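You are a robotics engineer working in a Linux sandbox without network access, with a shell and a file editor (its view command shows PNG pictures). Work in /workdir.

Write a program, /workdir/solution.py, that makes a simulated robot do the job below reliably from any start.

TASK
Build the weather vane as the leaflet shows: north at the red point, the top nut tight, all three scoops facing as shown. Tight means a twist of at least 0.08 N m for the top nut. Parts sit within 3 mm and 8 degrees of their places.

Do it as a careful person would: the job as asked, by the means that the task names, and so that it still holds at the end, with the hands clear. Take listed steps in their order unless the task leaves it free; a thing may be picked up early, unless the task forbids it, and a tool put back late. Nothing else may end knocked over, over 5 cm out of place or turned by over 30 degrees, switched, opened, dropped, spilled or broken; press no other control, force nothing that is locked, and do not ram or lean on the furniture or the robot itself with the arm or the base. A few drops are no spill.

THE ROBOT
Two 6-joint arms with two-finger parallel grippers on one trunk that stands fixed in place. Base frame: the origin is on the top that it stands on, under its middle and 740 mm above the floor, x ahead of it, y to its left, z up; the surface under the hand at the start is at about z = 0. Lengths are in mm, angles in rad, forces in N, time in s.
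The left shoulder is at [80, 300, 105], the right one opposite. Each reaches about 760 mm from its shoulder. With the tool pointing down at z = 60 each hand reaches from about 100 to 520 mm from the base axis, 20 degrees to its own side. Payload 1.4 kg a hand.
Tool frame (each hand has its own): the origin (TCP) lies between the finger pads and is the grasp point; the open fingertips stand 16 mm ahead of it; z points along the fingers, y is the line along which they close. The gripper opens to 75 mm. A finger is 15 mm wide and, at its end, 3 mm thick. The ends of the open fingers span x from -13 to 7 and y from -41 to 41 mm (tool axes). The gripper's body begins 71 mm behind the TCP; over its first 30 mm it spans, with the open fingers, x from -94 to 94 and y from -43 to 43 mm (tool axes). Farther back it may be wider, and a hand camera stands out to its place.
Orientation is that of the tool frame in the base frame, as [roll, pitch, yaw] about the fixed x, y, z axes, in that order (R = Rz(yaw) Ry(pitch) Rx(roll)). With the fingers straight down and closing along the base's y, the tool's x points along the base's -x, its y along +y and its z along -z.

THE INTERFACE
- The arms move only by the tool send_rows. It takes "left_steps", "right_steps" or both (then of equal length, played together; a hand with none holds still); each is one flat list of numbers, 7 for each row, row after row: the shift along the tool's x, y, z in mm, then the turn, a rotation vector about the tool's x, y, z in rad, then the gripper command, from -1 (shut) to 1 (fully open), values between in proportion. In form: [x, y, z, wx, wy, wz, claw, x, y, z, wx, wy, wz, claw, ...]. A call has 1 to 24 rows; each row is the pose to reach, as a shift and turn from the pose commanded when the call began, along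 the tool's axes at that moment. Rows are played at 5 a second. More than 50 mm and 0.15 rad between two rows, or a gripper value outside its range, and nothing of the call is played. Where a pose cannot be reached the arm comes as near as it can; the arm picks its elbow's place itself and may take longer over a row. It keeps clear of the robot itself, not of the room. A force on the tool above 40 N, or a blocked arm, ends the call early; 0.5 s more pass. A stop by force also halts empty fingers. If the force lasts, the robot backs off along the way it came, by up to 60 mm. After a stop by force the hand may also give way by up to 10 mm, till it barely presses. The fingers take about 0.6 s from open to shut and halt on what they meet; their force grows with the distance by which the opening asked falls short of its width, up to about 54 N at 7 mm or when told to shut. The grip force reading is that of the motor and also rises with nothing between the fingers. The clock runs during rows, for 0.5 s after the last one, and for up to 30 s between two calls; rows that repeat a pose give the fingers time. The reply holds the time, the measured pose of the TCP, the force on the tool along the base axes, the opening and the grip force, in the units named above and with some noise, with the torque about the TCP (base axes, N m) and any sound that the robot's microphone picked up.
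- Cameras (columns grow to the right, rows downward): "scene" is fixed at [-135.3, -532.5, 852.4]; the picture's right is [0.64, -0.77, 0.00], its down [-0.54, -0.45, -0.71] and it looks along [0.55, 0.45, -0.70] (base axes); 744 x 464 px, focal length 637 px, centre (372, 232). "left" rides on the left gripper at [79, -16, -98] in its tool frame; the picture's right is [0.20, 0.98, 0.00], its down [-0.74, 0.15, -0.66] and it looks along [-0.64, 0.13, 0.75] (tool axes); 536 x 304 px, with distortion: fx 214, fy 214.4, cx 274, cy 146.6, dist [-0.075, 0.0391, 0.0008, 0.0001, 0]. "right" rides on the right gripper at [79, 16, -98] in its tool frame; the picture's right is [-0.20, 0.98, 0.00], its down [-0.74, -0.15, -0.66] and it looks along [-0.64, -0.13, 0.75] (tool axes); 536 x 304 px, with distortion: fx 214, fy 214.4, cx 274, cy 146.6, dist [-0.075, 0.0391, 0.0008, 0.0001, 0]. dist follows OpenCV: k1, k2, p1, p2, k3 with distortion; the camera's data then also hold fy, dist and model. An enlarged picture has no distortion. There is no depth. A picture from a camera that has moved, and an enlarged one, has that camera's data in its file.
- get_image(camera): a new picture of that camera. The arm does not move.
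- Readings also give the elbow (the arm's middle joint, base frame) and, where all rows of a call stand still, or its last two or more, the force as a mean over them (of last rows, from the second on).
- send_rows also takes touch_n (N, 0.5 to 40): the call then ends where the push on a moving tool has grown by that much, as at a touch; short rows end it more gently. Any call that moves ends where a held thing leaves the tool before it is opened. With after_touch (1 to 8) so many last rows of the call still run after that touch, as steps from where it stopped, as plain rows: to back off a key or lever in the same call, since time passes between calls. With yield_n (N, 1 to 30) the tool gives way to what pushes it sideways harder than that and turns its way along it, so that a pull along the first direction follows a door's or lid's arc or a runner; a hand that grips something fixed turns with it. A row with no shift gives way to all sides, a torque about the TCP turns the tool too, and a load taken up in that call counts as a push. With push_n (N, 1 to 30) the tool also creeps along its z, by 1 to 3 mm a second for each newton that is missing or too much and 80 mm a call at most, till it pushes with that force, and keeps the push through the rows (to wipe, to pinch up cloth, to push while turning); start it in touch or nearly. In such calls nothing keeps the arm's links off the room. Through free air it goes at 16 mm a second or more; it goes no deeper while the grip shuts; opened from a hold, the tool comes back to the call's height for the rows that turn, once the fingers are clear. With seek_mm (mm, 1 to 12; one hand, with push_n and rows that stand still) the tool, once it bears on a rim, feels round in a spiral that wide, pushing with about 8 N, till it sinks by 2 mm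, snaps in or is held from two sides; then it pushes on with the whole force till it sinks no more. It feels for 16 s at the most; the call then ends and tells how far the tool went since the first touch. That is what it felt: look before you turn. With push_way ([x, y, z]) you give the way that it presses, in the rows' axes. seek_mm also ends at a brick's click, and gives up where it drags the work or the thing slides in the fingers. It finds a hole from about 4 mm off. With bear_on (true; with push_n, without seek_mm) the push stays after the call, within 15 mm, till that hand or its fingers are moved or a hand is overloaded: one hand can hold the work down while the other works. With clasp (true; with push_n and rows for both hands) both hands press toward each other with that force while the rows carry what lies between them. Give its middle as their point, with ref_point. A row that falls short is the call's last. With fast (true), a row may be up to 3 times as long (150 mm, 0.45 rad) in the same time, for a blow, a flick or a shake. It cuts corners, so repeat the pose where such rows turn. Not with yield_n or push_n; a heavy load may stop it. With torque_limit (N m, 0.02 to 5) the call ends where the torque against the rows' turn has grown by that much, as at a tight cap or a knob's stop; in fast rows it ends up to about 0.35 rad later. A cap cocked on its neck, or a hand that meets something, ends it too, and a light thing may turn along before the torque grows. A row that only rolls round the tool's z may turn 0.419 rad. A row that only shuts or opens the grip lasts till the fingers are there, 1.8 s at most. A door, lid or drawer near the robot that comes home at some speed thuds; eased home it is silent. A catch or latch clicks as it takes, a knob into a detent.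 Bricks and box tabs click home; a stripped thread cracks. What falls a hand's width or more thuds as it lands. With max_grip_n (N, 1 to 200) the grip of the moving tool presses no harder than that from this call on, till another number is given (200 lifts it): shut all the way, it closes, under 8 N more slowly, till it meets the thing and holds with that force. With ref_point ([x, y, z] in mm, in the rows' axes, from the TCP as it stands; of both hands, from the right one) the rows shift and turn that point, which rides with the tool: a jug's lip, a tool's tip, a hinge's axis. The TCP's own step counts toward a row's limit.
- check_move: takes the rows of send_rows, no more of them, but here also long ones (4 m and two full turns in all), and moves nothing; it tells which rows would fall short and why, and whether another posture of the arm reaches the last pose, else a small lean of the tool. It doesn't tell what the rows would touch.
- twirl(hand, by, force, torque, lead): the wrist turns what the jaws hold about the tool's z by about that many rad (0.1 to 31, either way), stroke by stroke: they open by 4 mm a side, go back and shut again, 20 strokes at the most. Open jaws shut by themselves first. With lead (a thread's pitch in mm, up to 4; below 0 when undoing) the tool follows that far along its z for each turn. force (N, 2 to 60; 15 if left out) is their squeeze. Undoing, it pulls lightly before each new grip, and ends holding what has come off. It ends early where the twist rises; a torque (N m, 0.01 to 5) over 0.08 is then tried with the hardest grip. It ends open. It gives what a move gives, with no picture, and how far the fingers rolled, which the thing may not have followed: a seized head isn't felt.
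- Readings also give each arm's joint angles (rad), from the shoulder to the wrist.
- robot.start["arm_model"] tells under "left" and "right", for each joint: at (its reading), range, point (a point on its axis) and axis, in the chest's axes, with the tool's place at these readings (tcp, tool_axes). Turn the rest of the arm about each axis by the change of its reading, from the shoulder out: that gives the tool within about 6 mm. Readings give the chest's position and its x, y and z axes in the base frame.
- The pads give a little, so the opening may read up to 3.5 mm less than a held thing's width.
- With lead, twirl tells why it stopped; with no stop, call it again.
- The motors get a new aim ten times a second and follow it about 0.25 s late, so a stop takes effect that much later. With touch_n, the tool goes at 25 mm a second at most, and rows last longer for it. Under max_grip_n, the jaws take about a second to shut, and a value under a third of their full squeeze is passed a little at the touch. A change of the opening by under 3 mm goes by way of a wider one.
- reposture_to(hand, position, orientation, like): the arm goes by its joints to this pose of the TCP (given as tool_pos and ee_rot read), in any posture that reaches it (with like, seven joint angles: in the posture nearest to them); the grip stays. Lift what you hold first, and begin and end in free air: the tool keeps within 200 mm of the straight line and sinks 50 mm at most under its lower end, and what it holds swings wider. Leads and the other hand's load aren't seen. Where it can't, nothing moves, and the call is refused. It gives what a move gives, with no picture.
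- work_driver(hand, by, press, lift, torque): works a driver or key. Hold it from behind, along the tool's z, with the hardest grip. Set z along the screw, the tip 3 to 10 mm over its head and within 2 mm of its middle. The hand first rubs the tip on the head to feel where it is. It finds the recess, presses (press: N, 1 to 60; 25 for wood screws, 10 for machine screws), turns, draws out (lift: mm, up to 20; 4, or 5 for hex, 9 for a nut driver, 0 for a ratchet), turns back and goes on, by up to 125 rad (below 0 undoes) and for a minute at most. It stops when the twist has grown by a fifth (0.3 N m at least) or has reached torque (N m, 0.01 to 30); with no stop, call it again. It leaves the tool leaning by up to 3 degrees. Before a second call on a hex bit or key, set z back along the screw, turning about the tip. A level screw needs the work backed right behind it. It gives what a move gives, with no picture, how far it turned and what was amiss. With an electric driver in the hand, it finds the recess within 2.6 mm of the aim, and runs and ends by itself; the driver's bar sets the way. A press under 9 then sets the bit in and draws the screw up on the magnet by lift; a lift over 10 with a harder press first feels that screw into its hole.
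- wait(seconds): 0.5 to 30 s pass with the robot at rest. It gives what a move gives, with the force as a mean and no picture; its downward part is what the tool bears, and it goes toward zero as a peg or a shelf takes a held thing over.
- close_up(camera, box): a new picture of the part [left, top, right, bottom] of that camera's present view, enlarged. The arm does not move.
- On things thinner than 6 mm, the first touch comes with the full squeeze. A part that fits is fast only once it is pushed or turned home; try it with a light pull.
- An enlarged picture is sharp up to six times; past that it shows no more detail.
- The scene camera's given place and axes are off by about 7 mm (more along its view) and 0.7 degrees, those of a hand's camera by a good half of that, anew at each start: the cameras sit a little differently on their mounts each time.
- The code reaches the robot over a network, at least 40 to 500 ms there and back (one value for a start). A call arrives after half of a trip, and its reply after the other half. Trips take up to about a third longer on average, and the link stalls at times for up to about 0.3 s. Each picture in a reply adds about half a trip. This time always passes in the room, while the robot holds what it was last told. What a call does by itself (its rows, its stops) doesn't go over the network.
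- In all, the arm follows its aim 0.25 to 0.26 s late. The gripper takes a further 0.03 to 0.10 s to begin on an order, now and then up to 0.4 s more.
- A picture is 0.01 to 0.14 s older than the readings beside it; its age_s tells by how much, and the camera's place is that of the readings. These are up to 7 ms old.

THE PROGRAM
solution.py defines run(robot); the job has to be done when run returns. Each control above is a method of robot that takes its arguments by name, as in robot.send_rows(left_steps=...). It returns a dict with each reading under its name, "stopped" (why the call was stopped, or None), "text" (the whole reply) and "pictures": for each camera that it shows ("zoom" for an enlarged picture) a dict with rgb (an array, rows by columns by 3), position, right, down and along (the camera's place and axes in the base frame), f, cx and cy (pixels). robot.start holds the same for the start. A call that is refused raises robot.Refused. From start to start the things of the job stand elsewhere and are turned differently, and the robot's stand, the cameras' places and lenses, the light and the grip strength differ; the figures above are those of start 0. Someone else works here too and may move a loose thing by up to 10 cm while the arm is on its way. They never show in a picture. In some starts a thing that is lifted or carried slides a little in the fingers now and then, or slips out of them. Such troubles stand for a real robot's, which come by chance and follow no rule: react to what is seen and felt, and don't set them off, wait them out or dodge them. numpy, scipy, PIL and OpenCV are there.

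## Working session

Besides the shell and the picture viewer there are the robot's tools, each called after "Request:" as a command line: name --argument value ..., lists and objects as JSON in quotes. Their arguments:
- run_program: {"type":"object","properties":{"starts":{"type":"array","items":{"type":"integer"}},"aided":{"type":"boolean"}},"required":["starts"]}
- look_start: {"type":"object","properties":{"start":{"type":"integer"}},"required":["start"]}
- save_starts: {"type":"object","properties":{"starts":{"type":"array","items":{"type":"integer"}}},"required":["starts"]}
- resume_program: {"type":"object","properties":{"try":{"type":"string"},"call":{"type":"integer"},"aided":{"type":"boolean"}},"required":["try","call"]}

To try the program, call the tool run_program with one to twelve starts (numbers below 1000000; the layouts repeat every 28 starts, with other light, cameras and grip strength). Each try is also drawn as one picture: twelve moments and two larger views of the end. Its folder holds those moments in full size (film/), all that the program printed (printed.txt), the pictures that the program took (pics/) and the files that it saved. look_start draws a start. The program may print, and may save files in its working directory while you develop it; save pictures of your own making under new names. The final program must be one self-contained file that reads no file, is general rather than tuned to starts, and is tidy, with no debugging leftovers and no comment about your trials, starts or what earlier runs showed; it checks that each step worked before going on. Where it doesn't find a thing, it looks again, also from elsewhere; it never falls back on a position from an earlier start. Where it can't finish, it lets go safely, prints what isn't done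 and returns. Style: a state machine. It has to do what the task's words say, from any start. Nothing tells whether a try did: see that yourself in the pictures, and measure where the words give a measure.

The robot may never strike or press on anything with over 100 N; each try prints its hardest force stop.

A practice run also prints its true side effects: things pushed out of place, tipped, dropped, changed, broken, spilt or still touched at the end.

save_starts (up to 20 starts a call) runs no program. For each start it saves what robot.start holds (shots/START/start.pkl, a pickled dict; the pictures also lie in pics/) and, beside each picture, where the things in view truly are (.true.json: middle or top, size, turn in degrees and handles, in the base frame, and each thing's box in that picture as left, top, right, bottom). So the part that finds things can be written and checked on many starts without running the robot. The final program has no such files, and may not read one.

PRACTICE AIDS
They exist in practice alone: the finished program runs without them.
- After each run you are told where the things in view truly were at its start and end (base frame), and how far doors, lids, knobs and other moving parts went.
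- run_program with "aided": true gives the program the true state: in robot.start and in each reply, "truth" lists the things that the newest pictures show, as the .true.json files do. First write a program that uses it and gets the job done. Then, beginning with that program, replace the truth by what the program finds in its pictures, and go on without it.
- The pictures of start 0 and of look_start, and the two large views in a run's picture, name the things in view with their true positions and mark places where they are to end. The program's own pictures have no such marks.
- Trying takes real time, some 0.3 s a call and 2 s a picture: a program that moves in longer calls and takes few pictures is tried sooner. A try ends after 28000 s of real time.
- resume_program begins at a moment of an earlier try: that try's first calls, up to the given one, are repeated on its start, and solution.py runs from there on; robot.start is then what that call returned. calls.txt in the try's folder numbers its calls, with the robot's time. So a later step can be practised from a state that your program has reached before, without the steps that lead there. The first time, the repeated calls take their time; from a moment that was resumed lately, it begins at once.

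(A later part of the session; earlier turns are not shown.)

View /workdir/tmp/a.png

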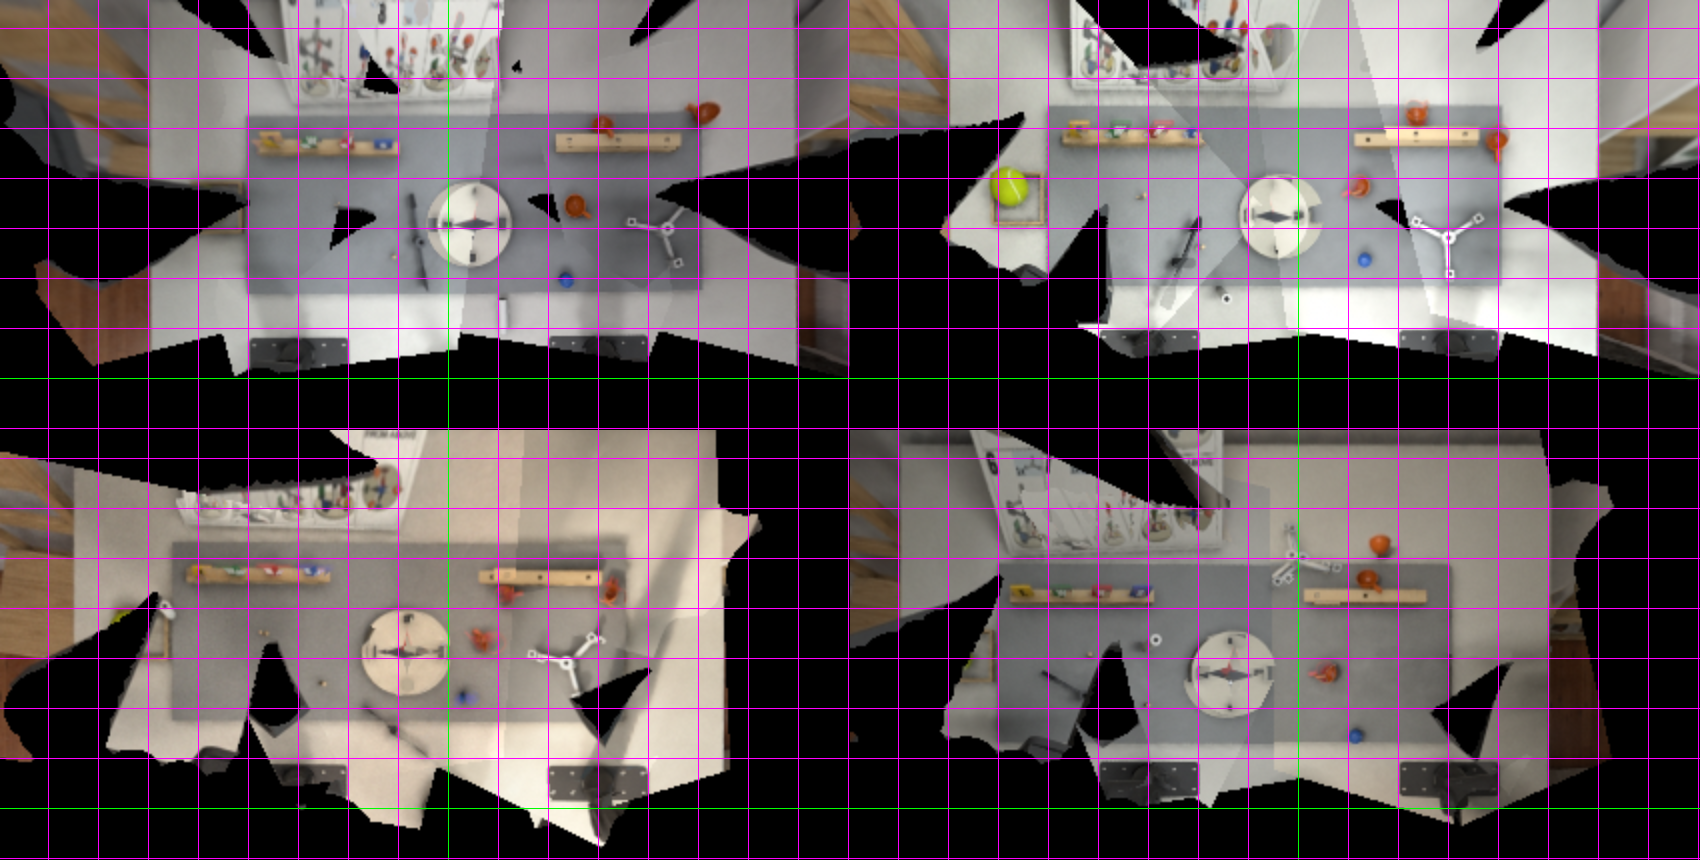

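```bash
cd /workdir; wc -l src/*.py tmp/dev.py; cat src/a_geom.py src/b_shape.py src/c_parts.py
```

```text
   98 src/a_geom.py
  153 src/b_shape.py
   73 src/c_parts.py
  232 src/d_fit.py
  130 src/e_kin.py
  195 src/f_arm.py
  232 src/g_room.py
  129 src/h_cal.py
  129 src/i_find.py
  132 src/j_grip.py
  104 src/k_work.py
   65 tmp/dev.py
 1672 total
"""Builds the weather vane of the leaflet with two arms.

Lengths are in mm and angles in rad. A pose is a 4 x 4 matrix.
"""
import functools
import itertools

import cv2
import numpy as np
from scipy.optimize import least_squares
from scipy.spatial import ConvexHull, cKDTree
from scipy.spatial.transform import Rotation

X, Y, Z = np.eye(3)
DEG = np.pi / 180


# ---------------------------------------------------------------- poses

def rot(vector):
    return cv2.Rodrigues(np.asarray(vector, float))[0]


def rotvec(matrix):
    return Rotation.from_matrix(matrix[:3, :3]).as_rotvec()


def pose(position=(0, 0, 0), turn=np.eye(3)):
    out = np.eye(4)
    out[:3, :3] = turn
    out[:3, 3] = position
    return out


def inv(T):
    return pose(-T[:3, :3].T @ T[:3, 3], T[:3, :3].T)


def apply(T, points):
    return np.asarray(points, float) @ T[:3, :3].T + T[:3, 3]


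def unit(v):
    v = np.asarray(v, float)
    return v / np.maximum(np.linalg.norm(v, axis=-1, keepdims=True), 1e-9)


def norm(v):
    return float(np.linalg.norm(v))


def wrap(angle, period=2 * np.pi):
    return (angle + period / 2) % period - period / 2


def azimuth(v):
    return float(np.arctan2(v[1], v[0]))


def angle_between(a, b):
    return float(np.arctan2(norm(np.cross(a, b)), np.dot(a, b)))


def swing(a, b):
    """The shortest rotation that takes direction a to direction b."""
    axis = np.cross(a, b)
    if norm(axis) < 1e-9:
        axis = np.cross(a, X if abs(a[0]) < 0.9 else Y)
    return rot(unit(axis) * angle_between(a, b))


def shifted(T, shift):
    return pose(T[:3, 3] + shift, T[:3, :3])


def nudged(T, step):
    """T shifted by step[:3] and turned about its own origin by step[3:], along the outer axes."""
    return pose(T[:3, 3] + step[:3], rot(step[3:]) @ T[:3, :3])


def difference(T, origin):
    """The step that nudges origin onto T."""
    return np.r_[T[:3, 3] - origin[:3, 3], rotvec(T[:3, :3] @ origin[:3, :3].T)]


def turned_about(T, point, vector):
    R = rot(vector)
    return pose(point + R @ (T[:3, 3] - point), R @ T[:3, :3])


def upright(position, yaw=0.0):
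    return pose(position, rot(Z * yaw))


def stiffness(shift, turn):
    """Information matrix of a pose that is known to within these spreads."""
    return np.diag(1 / np.r_[np.ones(3) * shift, np.ones(3) * turn] ** 2)


# ---------------------------------------------------------------- shapes

def box(x, y, z):
    """Corners of a box; a number stands for a width about zero, a pair for two ends."""
    spans = [s if np.ndim(s) else (-s / 2, s / 2) for s in (x, y, z)]
    return np.array(list(itertools.product(*spans)), float)


def ring(radius, z, count=32):
    a = np.arange(count) * 2 * np.pi / count
    return np.c_[radius * np.cos(a), radius * np.sin(a), np.full(count, z)]


def lathe(profile, count=32):
    return np.vstack([ring(r, z, count) for r, z in profile])


def frame(width, depth, z, centre=(0, 0)):
    corners = np.array([[-1, -1], [1, -1], [1, 1], [-1, 1]]) * [width / 2, depth / 2] + centre
    return np.c_[corners, np.full(4, z)]


def grid(length, width, count=5):
    spots = itertools.product(np.linspace(-0.5, 0.5, count), repeat=2)
    return np.array([(x * length, y * width, 0) for x, y in spots])


def spun(points, angle):
    return points @ rot(Z * angle).T


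def thinned(points, grain):
    return points[np.unique(np.round(points / grain), axis=0, return_index=True)[1]]


class Block:
    """Convex solids, each given by its corners, of which only the room that they take matters."""

    def __init__(self, *solids):
        hulls = [ConvexHull(corners) for corners in solids]
        self.planes = [np.unique(hull.equations.round(6), axis=0) for hull in hulls]
        self.corners = [hull.points[hull.vertices] for hull in hulls]
        self.balls = [(c.mean(0), np.linalg.norm(c - c.mean(0), axis=1).max()) for c in self.corners]
        low, high = np.vstack(self.corners).min(0), np.vstack(self.corners).max(0)
        self.middle, self.half = (low + high) / 2, (high - low) / 2

    def gap(self, points, within):
        return np.min([(points @ planes[:, :3].T + planes[:, 3]).max(-1) for planes in self.planes], 0)

    def hides(self, eye, points, margin=0.0):
        """Which points lie behind the solids, grown by margin, as seen from eye."""
        hidden = np.zeros(len(points), bool)
        rays = points - eye
        length = np.linalg.norm(rays, axis=1)
        rays = rays / length[:, None]
        for planes, (centre, radius) in zip(self.planes, self.balls):
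            near = ~hidden & (np.sum((centre - eye) ** 2) - (rays @ (centre - eye)) ** 2 < (radius + margin + 1) ** 2)
            if near.any():
                slope = rays[near] @ planes[:, :3].T
                slope[np.abs(slope) < 1e-9] = 1e-9
                at = (margin - planes[:, 3] - planes[:, :3] @ eye) / slope
                enter = np.where(slope < 0, at, 0).max(1)
                leave = np.where(slope > 0, at, np.inf).min(1)
                hidden[near] = (enter < leave) & (enter < length[near])
        return hidden


class Shape(Block):
    """A rigid thing made of convex solids and of closed lines drawn on them.

    solids: (corners, tone); lines: (corners, normal, tone). A line runs anticlockwise about
    its normal, and its tone is that of the area that it encloses.
    """

    def __init__(self, solids, lines=(), spacing=1.5, crease=50 * DEG):
        super().__init__(*(corners for corners, _ in solids))
        rows = []

        def sample(a, b, n1, n2, outward, sharp, tone):
            count = max(1, round(norm(b - a) / spacing))
            for t in (np.arange(count) + 0.5) / count:
                rows.append(np.r_[a + t * (b - a), (b - a) / count, n1, n2, outward, sharp, TONES.index(tone)])

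        for corners, tone in solids:
            hull = ConvexHull(corners)
            normals = hull.equations[:, :3]
            for i, k in zip(*np.nonzero(hull.neighbors > np.arange(len(normals))[:, None])):
                n1, n2 = normals[i], normals[hull.neighbors[i, k]]
                if n1 @ n2 < 0.99999:
                    a, b = corners[np.delete(hull.simplices[i], k)]
                    sample(a, b, n1, n2, unit(n1 + n2), n1 @ n2 < np.cos(crease), tone)
        for corners, normal, tone in lines:
            for a, b in zip(corners, np.roll(corners, -1, 0)):
                sample(a, b, normal, normal, unit(np.cross(b - a, normal)), 2, tone)
        rows = np.array(rows)
        self.points, self.along, self.n1, self.n2, self.outward = np.split(rows[:, :15], 5, 1)
        self.sharp, self.tone = rows[:, 15].astype(int), rows[:, 16].astype(int)

    def outline(self, eye):
        """Indices of the edge samples that face eye, and which of them part two tones."""
        rays = eye - self.points
        f1, f2 = np.sum(rays * self.n1, 1), np.sum(rays * self.n2, 1)
        rim = (f1 > 0) != (f2 > 0)
        square = np.minimum(f1, f2) > 0.12 * np.linalg.norm(rays, axis=1)
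        index = np.nonzero(rim | (square & (self.sharp > 0)))[0]
        return index, (rim | (self.sharp == 2))[index]

    def skin(self):
        """Points all over the surface, about 2 mm apart."""
        patches = []
        for corners in self.corners:
            for a, b, c in corners[ConvexHull(corners).simplices]:
                count = int(max(norm(b - a), norm(c - a), norm(c - b)) / 1.5) + 1
                u, v = np.array(np.triu_indices(count + 1)) / count
                patches.append(a + np.outer(u, b - a) + np.outer(1 - v, c - a))
        return thinned(np.vstack(patches), 2)

    def tree(self):
        return cKDTree(self.skin)

    def filling(self):
        """Balls (x, y, z, radius) that stand for the shape when it is carried."""
        points = thinned(self.skin, 7)
        return np.c_[points, np.ones(len(points))]

    def gap(self, points, within):
        """Distance of points from the shape; where it is over within, a smaller one may be given."""
        gap = np.linalg.norm(np.maximum(np.abs(points - self.middle) - self.half, 0), axis=-1)
        near = gap < within
        if near.any():
            gap[near] = self.tree.query(points[near], eps=0.05)[0]
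        return gap


# How a tone stands out from what lies round it, as weights of log red, green and blue.
CONTRAST = {
    'any': (0, 0, 0),
    'dark': (-0.33, -0.33, -0.33),
    'light': (0.33, 0.33, 0.33),
    'orange': (0.5, 0, -0.5),
    'red': (0.6, -0.6, 0),
    'blue': (-0.6, 0, 0.6),
    'green': (-0.7, 0.7, 0),
    'yellow': (0.2, 0.3, -0.5),
    'wood': (0.9, 0, -0.9),
}
TONES = list(CONTRAST)
CONTRASTS = np.array(list(CONTRAST.values()), np.float32)


# ---------------------------------------------------------------- the kit

BOARD_TOP = 11.0
DISC_TOP, SOCKET_TOP, SOCKET_RING, SHOULDER, MAST_TOP = 17.0, 28.6, 62.0, 147.0, 158.0
WHEEL_RING, WHEEL_SOCKET_TOP = 66.0, 18.0
STEM_BACK, STEM_END = -7.1, -38.0
RACK_X, RACK_TOP = 145.0, 16.0


def base_shape():
    """The compass base; its origin lies on the board and its x points north."""
    solids = [(lathe([(78, 0), (80, 2), (80, DISC_TOP - 2), (79.4, DISC_TOP - 0.6), (78, DISC_TOP)], 96), 'any'),
              (lathe([(4, DISC_TOP), (4, SHOULDER - 1), (3.2, SHOULDER)], 20), 'any'),
              (lathe([(2.9, SHOULDER), (2.9, MAST_TOP - 1), (2, MAST_TOP)], 20), 'any')]
    lines, star = [], []
    for turn in np.arange(4) * np.pi / 2:
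        socket = box((SOCKET_RING - 6.75, SOCKET_RING + 6.75), 23.4, (DISC_TOP, SOCKET_TOP))
        solids.append((spun(socket, turn), 'dark'))
        lines.append((spun(frame(5.4, 14.4, SOCKET_TOP, (SOCKET_RING, 0)), turn), Z, 'any'))
        star.append(spun(np.array([[51.3, 0, DISC_TOP], [11.8, 11.8, DISC_TOP]]), turn))
    return Shape(solids, lines + [(np.vstack(star), Z, 'dark')], 2.5)


def sign_shape(tone):
    """A sign faces along x; its origin is the foot of its tab."""
    plate = np.vstack([box(5, 32.6, (12.7, 45.3)), box(3.6, 34, (12.7, 45.3)), box(3.6, 32.6, (12, 46))])
    return Shape([(plate, tone), (box(5, 12.2, (0, 12.5)), tone)])


def tube_shape(radius, height, tone, solids=(), lines=()):
    bores = [(ring(4.3, height), Z, 'dark'), (ring(4.3, 0)[::-1], -Z, 'dark')]
    return Shape([(lathe([(radius, 0), (radius, height)]), tone), *solids], [*bores, *lines])


def arrow_shape():
    def section(x, width, height):
        return box((x, x), width, (20.5 - height / 2, 20.5 + height / 2))

    shaft = np.vstack([section(-46, 4.5, 7.5), section(64, 4.5, 7.5)])
    head = np.vstack([section(63.2, 8.5, 25), section(90, 7.5, 0.5)])
    tail = np.vstack([section(-45, 3, 6.5), section(-60.7, 3, 34), section(-88.3, 3, 34)])
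    return tube_shape(9.5, 45, 'dark', [(part, 'dark') for part in (shaft, head, tail)])


def wheel_shape():
    solids, lines = [], []
    for turn in np.arange(3) * 2 * np.pi / 3:
        solids.append((spun(box((11, WHEEL_RING - 7), 8, (0.5, 7.5)), turn), 'any'))
        solids.append((spun(box((WHEEL_RING - 7.4, WHEEL_RING + 7.4), 14.8, (0, WHEEL_SOCKET_TOP)), turn), 'any'))
        lines.append((spun(frame(7.4, 7.4, WHEEL_SOCKET_TOP, (WHEEL_RING, 0)), turn), Z, 'dark'))
    return tube_shape(12, 20, 'any', solids, lines)


def nut_shape():
    body = lathe([(7, 0), (13, 3.5), (13, 17.3), (11.4, 19.1), (5.9, 22)])
    return Shape([(body, 'any')], [(ring(5.9, 22), Z, 'any'), (ring(3, 0)[::-1], -Z, 'any')], 1)


def scoop_shape():
    """A scoop opens along x and has its stem below; its origin is the middle of its rim."""
    forward_turn = rot(Y * np.pi / 2).T
    cup = lathe([(20 * np.cos(a), -20 * np.sin(a)) for a in np.linspace(0, 1.45, 9)], 40) @ forward_turn
    stem = box((STEM_BACK - 3.2, STEM_BACK + 3.2), 6.4, (STEM_END, -17))
    return Shape([(cup, 'orange'), (stem, 'orange')], [(ring(18.5, 0, 40) @ forward_turn, X, 'any')])


BASE = base_shape()
SIGNS = ('south', 'north', 'west', 'east')
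SHAPES = {'south': sign_shape('blue'), 'north': sign_shape('red'), 'west': sign_shape('green'),
          'east': sign_shape('yellow'), 'sleeve': tube_shape(9, 65, 'any'), 'arrow': arrow_shape(),
          'wheel': wheel_shape(), 'nut': nut_shape(), 'scoop': scoop_shape()}
```

```bash
cd /workdir; cat src/d_fit.py src/e_kin.py
```

```text
# ---------------------------------------------------------------- pictures and fitting

def behind_balls(balls, eye, points):
    """Which points cannot be seen from eye for the balls (x, y, z, radius)."""
    rays, centres = points - eye, balls[:, :3] - eye
    length = np.linalg.norm(rays, axis=1)
    rays = rays / length[:, None]
    middle = unit(rays.mean(0))
    distance = np.linalg.norm(centres, axis=1)
    cone = np.arccos(min(1, (rays @ middle).min())) + np.arcsin(np.minimum(balls[:, 3] / distance, 1))
    near = (centres @ middle > distance * np.cos(np.minimum(cone, np.pi))) & (distance > balls[:, 3])
    along = rays @ centres[near].T
    inside = distance[near] ** 2 - along ** 2 < balls[near, 3] ** 2
    return np.any(inside & (along > 0) & (along < length[:, None]), 1)


UNSEEN = 0.15


class View:
    """A picture without distortion, the pose of its camera, and what may block the sight."""

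    def __init__(self, picture):
        rgb = np.ascontiguousarray(picture['rgb'], np.uint8)
        self.f, self.centre = float(picture['f']), np.array([picture['cx'], picture['cy']], float) - 0.5
        if 'dist' in picture:
            given = np.array([[self.f, 0, self.centre[0]], [0, picture['fy'], self.centre[1]], [0, 0, 1]])
            ideal = np.array([[self.f, 0, self.centre[0]], [0, self.f, self.centre[1]], [0, 0, 1]])
            rgb = cv2.undistort(rgb, given, np.asarray(picture['dist'], float), None, ideal)
        self.rgb = rgb
        self.size = np.array(rgb.shape[1::-1])
        self.log = np.log(cv2.GaussianBlur(rgb.astype(np.float32), (0, 0), 0.7) + 14)
        axes = np.c_[picture['right'], picture['down'], picture['along']]
        self.pose = pose(picture['position'], Rotation.from_matrix(axes).as_matrix())
        self.blockers, self.balls = [], np.zeros((0, 4))
        self.known, self.layers = np.zeros(rgb.shape[:2], bool), {}

    @property
    def eye(self):
        return self.pose[:3, 3]

    def project(self, points):
        local = apply(inv(self.pose), points)
        return local[..., :2] / np.maximum(local[..., 2:], 1e-3) * self.f + self.centre

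    def rays(self, pixels):
        flat = (np.asarray(pixels, float) - self.centre) / self.f
        return unit(np.concatenate([flat, np.ones_like(flat[..., :1])], -1)) @ self.pose[:3, :3].T

    def on_level(self, pixels, z):
        rays = self.rays(pixels)
        return self.eye + rays * (z - self.eye[2]) / np.minimum(rays[..., 2:], -1e-3)

    def sees(self, points, border=3):
        pixels = self.project(points)
        seen = np.all((pixels > border) & (pixels < self.size - 1 - border), 1)
        seen &= (points - self.eye) @ self.pose[:3, 2] > 20
        for shape, T, margin in self.blockers:
            if seen.any():
                back = inv(T)
                seen[seen] = ~shape.hides(apply(back, self.eye), apply(back, points[seen]), margin)
        if seen.any():
            seen[seen] = ~behind_balls(self.balls, self.eye, points[seen])
        return seen

    def sample(self, image, pixels):
        pixels = pixels.astype(np.float32)
        return cv2.remap(image, pixels[..., 0], pixels[..., 1], cv2.INTER_LINEAR, borderMode=cv2.BORDER_REPLICATE)

    def edges(self, shrink, tone, sector):
        """How clearly the shrunk picture shows an edge of this tone that faces this way, from 0 to 1."""
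        if shrink not in self.layers:
            def shrunk(image):
                return cv2.resize(image, None, fx=shrink, fy=shrink, interpolation=cv2.INTER_AREA)

            small = cv2.GaussianBlur(shrunk(self.log), (0, 0), 0.8)
            slopes = [cv2.Sobel(small, cv2.CV_32F, *d, scale=0.25) for d in ((1, 0), (0, 1))]
            self.layers[shrink] = (*slopes, shrunk(self.known.astype(np.float32)) > 0.3)
        if (shrink, tone, sector) not in self.layers:
            (gx, gy, known), angle = self.layers[shrink], sector * np.pi / 8
            fall, across = -(gx * np.cos(angle) + gy * np.sin(angle)), gy * np.cos(angle) - gx * np.sin(angle)
            size = np.maximum(fall @ CONTRASTS[tone], 0) if tone else np.sqrt(np.mean(fall ** 2, 2))
            size = size ** 2 / (size ** 2 + 0.05 ** 2 + 2 * np.mean(across ** 2, 2))
            self.layers[shrink, tone, sector] = np.where(known, UNSEEN, size).astype(np.float32)
        return self.layers[shrink, tone, sector]


class Trace:
    """The visible edges of a shape in one view, with the picture's edges across each of them."""

    def __init__(self, shape, T, view, reach, most=260, whole=False):
        eye = apply(inv(T), view.eye)
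        index, toned = shape.outline(eye)
        keep = view.sees(apply(T, shape.points[index])) | whole
        index, toned, self.share = index[keep], toned[keep], keep.sum() / max(len(keep), 1)
        lifted = shape.points[index] + 0.05 * shape.outward[index]
        keep = ~shape.hides(eye, lifted + 0.3 * unit(eye - lifted), -0.02)
        index, toned = index[keep], toned[keep]
        points = apply(T, shape.points[index])
        pixels = view.project(points)
        along = view.project(points + shape.along[index] @ T[:3, :3].T) - pixels
        total = np.cumsum(np.linalg.norm(along, axis=1))
        self.view, self.count = view, 0
        if len(index) < 4 or total[-1] < 12:
            return
        marks = np.linspace(0, total[-1], int(min(most, total[-1] / 2.5)) + 1)[:-1] + 1
        pick = np.unique(np.searchsorted(total, marks))
        index, toned, points, pixels, along = index[pick], toned[pick], points[pick], pixels[pick], unit(along[pick])
        beside = shape.points[index] + 0.5 * shape.outward[index]
        toned &= (shape.sharp[index] == 2) | ~shape.hides(eye, beside + 200 * unit(beside - eye))
        normal = along[:, ::-1] * [1, -1]
        out = view.project(points + 0.2 * shape.outward[index] @ T[:3, :3].T) - pixels
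        normal *= np.where(np.sum(normal * out, 1) < 0, -1, 1)[:, None]
        self.count, self.index, self.local = len(index), index, shape.points[index]
        self.pixels, self.normal = pixels, normal
        self.weight = np.where(toned, 1.0, 0.5)
        self.scale = view.f / np.median((points - view.eye) @ view.pose[:3, 2])
        self.tones = np.where(toned, shape.tone[index], 0)
        self.swelling = (toned & (shape.sharp[index] != 2)) * self.scale
        if reach:
            self.search(along, self.tones, int(np.clip(reach * self.scale, 4, 70)))

    def search(self, along, tones, reach):
        steps = np.arange(-reach - 2, reach + 3)
        line = self.pixels[:, None] + steps[:, None] * self.normal[:, None]
        profile = sum(self.view.sample(self.view.log, line + k * along[:, None]) for k in (-1.5, 0, 1.5)) / 3
        fall = profile[:, :-2] - profile[:, 2:]
        plain = np.sqrt(np.mean(fall ** 2, 2))
        signed = np.einsum('nkc,nc->nk', fall, CONTRASTS[tones])
        edge = np.where(tones[:, None] > 0, np.maximum(signed, 0), plain)
        left, middle, right = edge[:, :-2], edge[:, 1:-1], edge[:, 2:]
        peak = np.where((middle > left) & (middle >= right), middle, 0)
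        best = np.argsort(-peak, 1)[:, :5]
        left, middle, right, peak = (np.take_along_axis(a, best, 1) for a in (left, middle, right, peak))
        self.offsets = best - reach + np.clip(0.5 * (left - right) / np.minimum(left - 2 * middle + right, -1e-6), -1, 1)
        floor = 0.03 + 1.5 * np.median(plain)
        self.strength = peak ** 2 / (peak ** 2 + floor ** 2) * (peak / (peak[:, :1] + 1e-6)) ** 0.3

    def residuals(self, T, swell, blur):
        """Misfit of each sample in pixels, its weight, and its change with a nudge of T and with swell."""
        view = self.view
        points = apply(T, self.local)
        local = apply(inv(view.pose), points)
        flat = local[:, :2] / local[:, 2:]
        moved = np.sum((flat * view.f + view.centre - self.pixels) * self.normal, 1) + swell * self.swelling
        gaps = self.offsets - moved[:, None]
        likely = self.strength * np.exp(-0.5 * (gaps / blur) ** 2)
        best = likely.argmax(1)[:, None]
        pull = np.c_[self.normal, -np.sum(self.normal * flat, 1)] * (view.f / local[:, 2:]) @ view.pose[:3, :3].T
        return (np.take_along_axis(gaps, best, 1)[:, 0], likely.max(1) * self.weight,
                np.c_[pull, np.cross(points - T[:3, 3], pull), self.swelling])


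class Fit:
    """A fitted pose, how far the pictures bear out its edges, how well it is known and how much is in sight."""

    def __init__(self, T, score=0.0, info=np.zeros((6, 6)), share=0.0):
        self.pose, self.score, self.info, self.share = T, score, info, share


def fit(shape, start, views, prior, reaches=(6, 3, 1.5), most=260, anchor=None):
    """Moves a shape from start until its edges lie on those in the views.

    prior is the information that holds it to anchor (start, if none is given); reaches are the
    distances in mm over which edges are sought, round by round. Sheen and blur make an outline
    look a little wider or narrower than it is, so this swell is fitted too.
    """
    T, anchor, swell = start, start if anchor is None else anchor, 0.0
    held = np.pad(prior, (0, 1)) + np.diag([0] * 6 + [0.22 ** -2])
    for reach in reaches:
        traces = [t for t in (Trace(shape, T, view, reach, most) for view in views) if t.count]
        if not traces:
            return Fit(start)
        for share in (0.6, 0.45, 0.3, 0.2):
            info, pull = np.zeros((7, 7)), np.zeros(7)
            for trace in traces:
                blur = max(share * reach * trace.scale, 1.0)
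                gap, weight, change = trace.residuals(T, swell, blur)
                weight = weight / (blur ** 2 * max(1, trace.count / 40))
                info += (change.T * weight) @ change
                pull += change.T @ (weight * gap)
            step = np.linalg.solve(info + held, pull - held @ np.r_[difference(T, anchor), swell])
            T, swell = nudged(T, step[:6]), np.clip(swell + step[6], -0.6, 0.6)
    support = sum(t.residuals(T, swell, max(1.0, 0.3 * t.scale))[1].sum() for t in traces)
    info = info[:6, :6] - np.outer(info[6, :6], info[6, :6]) / (info + held)[6, 6]
    return Fit(T, support / sum(t.weight.sum() for t in traces), info, max(t.share for t in traces))


def best_fit(shape, starts, views, prior, anchor=None, tries=24, good=0.7, reaches=(4, 2.5, 1.5, 1)):
    """The best fit from the starts, shaken until it is good, as edges are easily mistaken for their neighbours."""
    anchor, random = starts[0] if anchor is None else anchor, np.random.default_rng(1)

    def merit(found):
        step = difference(found.pose, anchor)
        return found.score - 0.002 * step @ prior @ step

    best = max((fit(shape, start, views, prior, reaches, anchor=anchor) for start in starts), key=merit)
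    for _ in range(tries):
        if best.score > good:
            break
        spread = np.linalg.cholesky(np.linalg.inv(prior + best.info * random.choice([3e-4, 2e-3])))
        start = nudged(best.pose, 1.3 * spread @ random.normal(size=6))
        best = max(best, fit(shape, start, views, prior, reaches, anchor=anchor), key=merit)
    return best


def slide(shape, starts, view, reach, keep=3, grain=1.2, level=False):
    """Slides each starting pose across the view, or level with the table, up to reach mm; returns the best few."""
    depth = (np.mean([apply(T, shape.middle) for T in starts], 0) - view.eye) @ view.pose[:3, 2]
    if depth < 30:
        return []
    shrink = min(1.0, 1.25 ** round(np.log(depth / view.f / grain) / np.log(1.25)))
    lens = np.diag([view.f * shrink, view.f * shrink, 1])
    lens[:2, 2] = (view.centre + 0.5) * shrink - 0.5
    lens = lens @ view.pose[:3, :3].T
    steps, span, found = grain * (np.eye(3) if level else view.pose[:3, :3])[:, :2], int(np.ceil(reach / grain)), []
    for T in starts:
        trace = Trace(shape, T, view, None, 130, level)
        if trace.count < 8:
            continue
        warps = np.tile(np.c_[lens @ steps, Z], (trace.count, 1, 1))
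        warps[:, :, 2] = (apply(T, trace.local) - steps @ [span, span] - view.eye) @ lens.T
        sectors = np.round(np.arctan2(trace.normal[:, 1], trace.normal[:, 0]) * 8 / np.pi).astype(int)
        total = np.zeros((2 * span + 1,) * 2, np.float32)
        for warp, sector, tone, weight in zip(warps, sectors, trace.tones, trace.weight):
            edges = cv2.warpPerspective(view.edges(shrink, tone, sector % (16 if tone else 8)), warp, total.shape,
                                        flags=cv2.WARP_INVERSE_MAP | cv2.INTER_NEAREST, borderValue=UNSEEN)
            cv2.scaleAdd(edges, weight, total, total)
        v, u = np.unravel_index(total.argmax(), total.shape)
        found.append(Fit(shifted(T, steps @ [u - span, v - span]), float(total.max()) / (trace.weight.sum() + 6)))
    return sorted(found, key=lambda f: -f.score)[:keep]

# ---------------------------------------------------------------- the arms' build

UPPER_ARM, FOREARM, WRIST, HAND = 264.0, np.array([245.0, 0, 60]), 74.0, np.array([44.0, 0, 166.3])
DOWN = np.diag([-1.0, 1, -1])
# Joints as used here: heading, shoulder, elbow, wrist pitch, wrist yaw, roll.
LOWEST = np.array([-2.58, -1.535, 0.035, -1.535, -1.535, -2.059])
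HIGHEST = np.array([2.58, 2.059, 3.054, 1.535, 1.535, 2.059])
REACH_LOW, REACH_HIGH = np.r_[-2.0, -0.75, LOWEST[2:] + 0.06], np.r_[2.0, HIGHEST[1:] - 0.06]


def about(axis, angles):
    """Rotation matrices about the x, y or z axis (0, 1 or 2), one for each angle."""
    out = np.zeros(np.shape(angles) + (3, 3))
    i, k = (axis + 1) % 3, (axis + 2) % 3
    out[..., axis, axis] = 1
    out[..., i, i] = out[..., k, k] = np.cos(angles)
    out[..., k, i] = np.sin(angles)
    out[..., i, k] = -out[..., k, i]
    return out


def chain(side, q):
    """Shoulder, elbow, wrist, the wrist's rotation and the tool's pose for joint angles q (..., 6)."""
    q = np.moveaxis(np.asarray(q, float), -1, 0)
    R = about(2, q[0])
    shoulder = np.array([60, 300 * side, 105]) + 20 * R[..., 0]
    R = R @ about(1, q[1])
    elbow = shoulder + UPPER_ARM * R[..., 2]
    R = R @ about(1, q[2] - np.pi / 2)
    wrist = elbow + R @ FOREARM
    cuff = R @ about(1, q[3] - np.pi / 2)
    R = cuff @ about(0, q[4]) @ about(2, q[5]) @ DOWN
    tool = np.zeros(R.shape[:-2] + (4, 4))
    tool[..., :3, :3], tool[..., :3, 3], tool[..., 3, 3] = R, wrist - WRIST * cuff[..., 2] + R @ HAND, 1
    return shoulder, elbow, wrist, cuff, tool


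def forward(side, q):
    return chain(side, q)[4]


def inverse(side, T):
    """Joint angles for tool poses T (..., 4, 4); nan where the arm is too short."""
    R = T[..., :3, :3]
    reach = T[..., :3, 3] - R @ HAND - [60, 300 * side, 105]
    heading = np.arctan2(reach[..., 1], reach[..., 0])
    R = about(2, -heading) @ R @ DOWN
    pitch = np.arctan2(R[..., 0, 2], R[..., 2, 2])
    yaw = -np.arcsin(np.clip(R[..., 1, 2], -1, 1))
    roll = np.arctan2(R[..., 1, 0], R[..., 1, 1])
    out = np.hypot(reach[..., 0], reach[..., 1]) - 20 + WRIST * np.sin(pitch)
    up = reach[..., 2] + WRIST * np.cos(pitch)
    span = np.hypot(out, up)
    cosine = (UPPER_ARM ** 2 + span ** 2 - FOREARM @ FOREARM) / (2 * UPPER_ARM * span)
    shoulder = np.arctan2(out, up) - np.arccos(np.where(np.abs(cosine) < 1, cosine, np.nan))
    fore = np.arctan2(FOREARM[2], FOREARM[0]) - np.arctan2(up - UPPER_ARM * np.cos(shoulder),
                                                           out - UPPER_ARM * np.sin(shoulder))
    return np.stack([heading, shoulder, fore - shoulder + np.pi / 2, pitch - fore + np.pi / 2, yaw, roll], -1)


def slack(q):
    """How far the joints are from their ends, at the least."""
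    return np.nan_to_num(np.minimum(q - LOWEST, HIGHEST - q).min(-1), nan=-1)


def comfort(q):
    """How far the joints are inside the range that is planned with."""
    return np.nan_to_num(np.minimum(q - REACH_LOW, REACH_HIGH - q).min(-1), nan=-1)


def leaning(position, heading, lean):
    """A tool pose whose fingers point down, leant forward along heading, and close across it."""
    return pose(position, rot(Z * heading) @ rot(-Y * lean) @ DOWN)


def sag(side, q):
    """How far the weight of the links bends each joint beyond its reading."""
    shoulder, elbow, wrist, cuff, tool = chain(side, q)
    axes, position = tool[..., :3, :3], tool[..., :3, 3]
    knuckle = position - axes @ HAND
    weights = [(1.3, (shoulder + elbow) / 2), (1.0, (elbow + wrist) / 2), (0.45, wrist + cuff @ [30, 0, -59]),
               (0.4, knuckle), (0.7, position + axes @ [-35, 0, -90])]
    joints = [(shoulder, cuff[..., 1], 0.06), (elbow, cuff[..., 1], 0.17), (wrist, cuff[..., 1], 0.13),
              (knuckle, cuff[..., 0], 0.75), (knuckle, -axes[..., 2], 0.1)]
    bends = [np.zeros(np.shape(q)[:-1])]
    for i, (point, axis, give) in enumerate(joints):
        moment = sum(mass * (centre - point) for mass, centre in weights[i:])
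        bends.append(give * DEG * 0.00981 * (moment[..., 0] * axis[..., 1] - moment[..., 1] * axis[..., 0]))
    return np.stack(bends, -1)


def finger_shape(opening):
    """The two fingers as the hand's camera sees them."""
    tip = np.array([[7, 0, 16], [7, 1.25, 16], [-4.5, 0, 16], [-4.5, 2.25, 16], [-18.2, 0, 3],
                    [8.8, 0, -25], [6.8, 8.5, -25], [-33.2, 0, -25], [-33.2, 8, -25]])
    root = np.array([[6.3, 0.1, 3], [-17.7, 0.1, 2.5], [16.8, 1.5, -56], [7.3, 24, -56], [-63.2, 1.5, -56],
                     [-63.2, 22.5, -56]])
    return Shape([((part + [0, opening / 2, 0]) * [1, way, 1], 'dark') for part in (tip, root) for way in (1, -1)],
                 crease=np.pi)


def finger_balls():
    """Balls (x, y, z, radius) that fill one finger whose pad lies in the plane y = 0."""
    balls = []
    for z in (14.5, 12, 9, 5.5, 1.5, -3, -8, -14, -21, -29, -38, -48, -58):
        back = np.interp(z, [-58, -40, -20, 3, 16], [-90, -50, -31, -17, -5])
        radius = np.interp(z, [-58, -20, 0, 16], [13.5, 6, 2.8, 1.6])
        count = int(np.ceil((8 - back - 2 * radius) / (1.4 * radius + 1))) + 1
        balls += [(x, radius, z, radius) for x in np.linspace(back + radius, 8 - radius, count)]
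    return np.array(balls)


FINGER_BALLS = finger_balls()
BODY_BALLS = np.array([(x, y, -80, 12) for x in np.linspace(-84, -4, 6) for y in np.linspace(-33, 33, 5)]
                      + [(-44, 0, z, 32) for z in (-105, -130, -155, -180)] + [(-82, 0, -100, 18)]
                      + [(x, 0, -112 + x / 7, 10) for x in (-5, 10, 25, 40, 55)])


def finger_pair(opening):
    finger = FINGER_BALLS + [0, opening / 2, 0, 0]
    return np.vstack([finger, finger * [1, -1, 1, 1]])


def hand_balls(side, opening):
    return np.vstack([finger_pair(opening), BODY_BALLS, [(83, -16 * side, -104, 19)]])


def placed(balls, T):
    return np.c_[apply(T, balls[:, :3]), balls[:, 3]]
```

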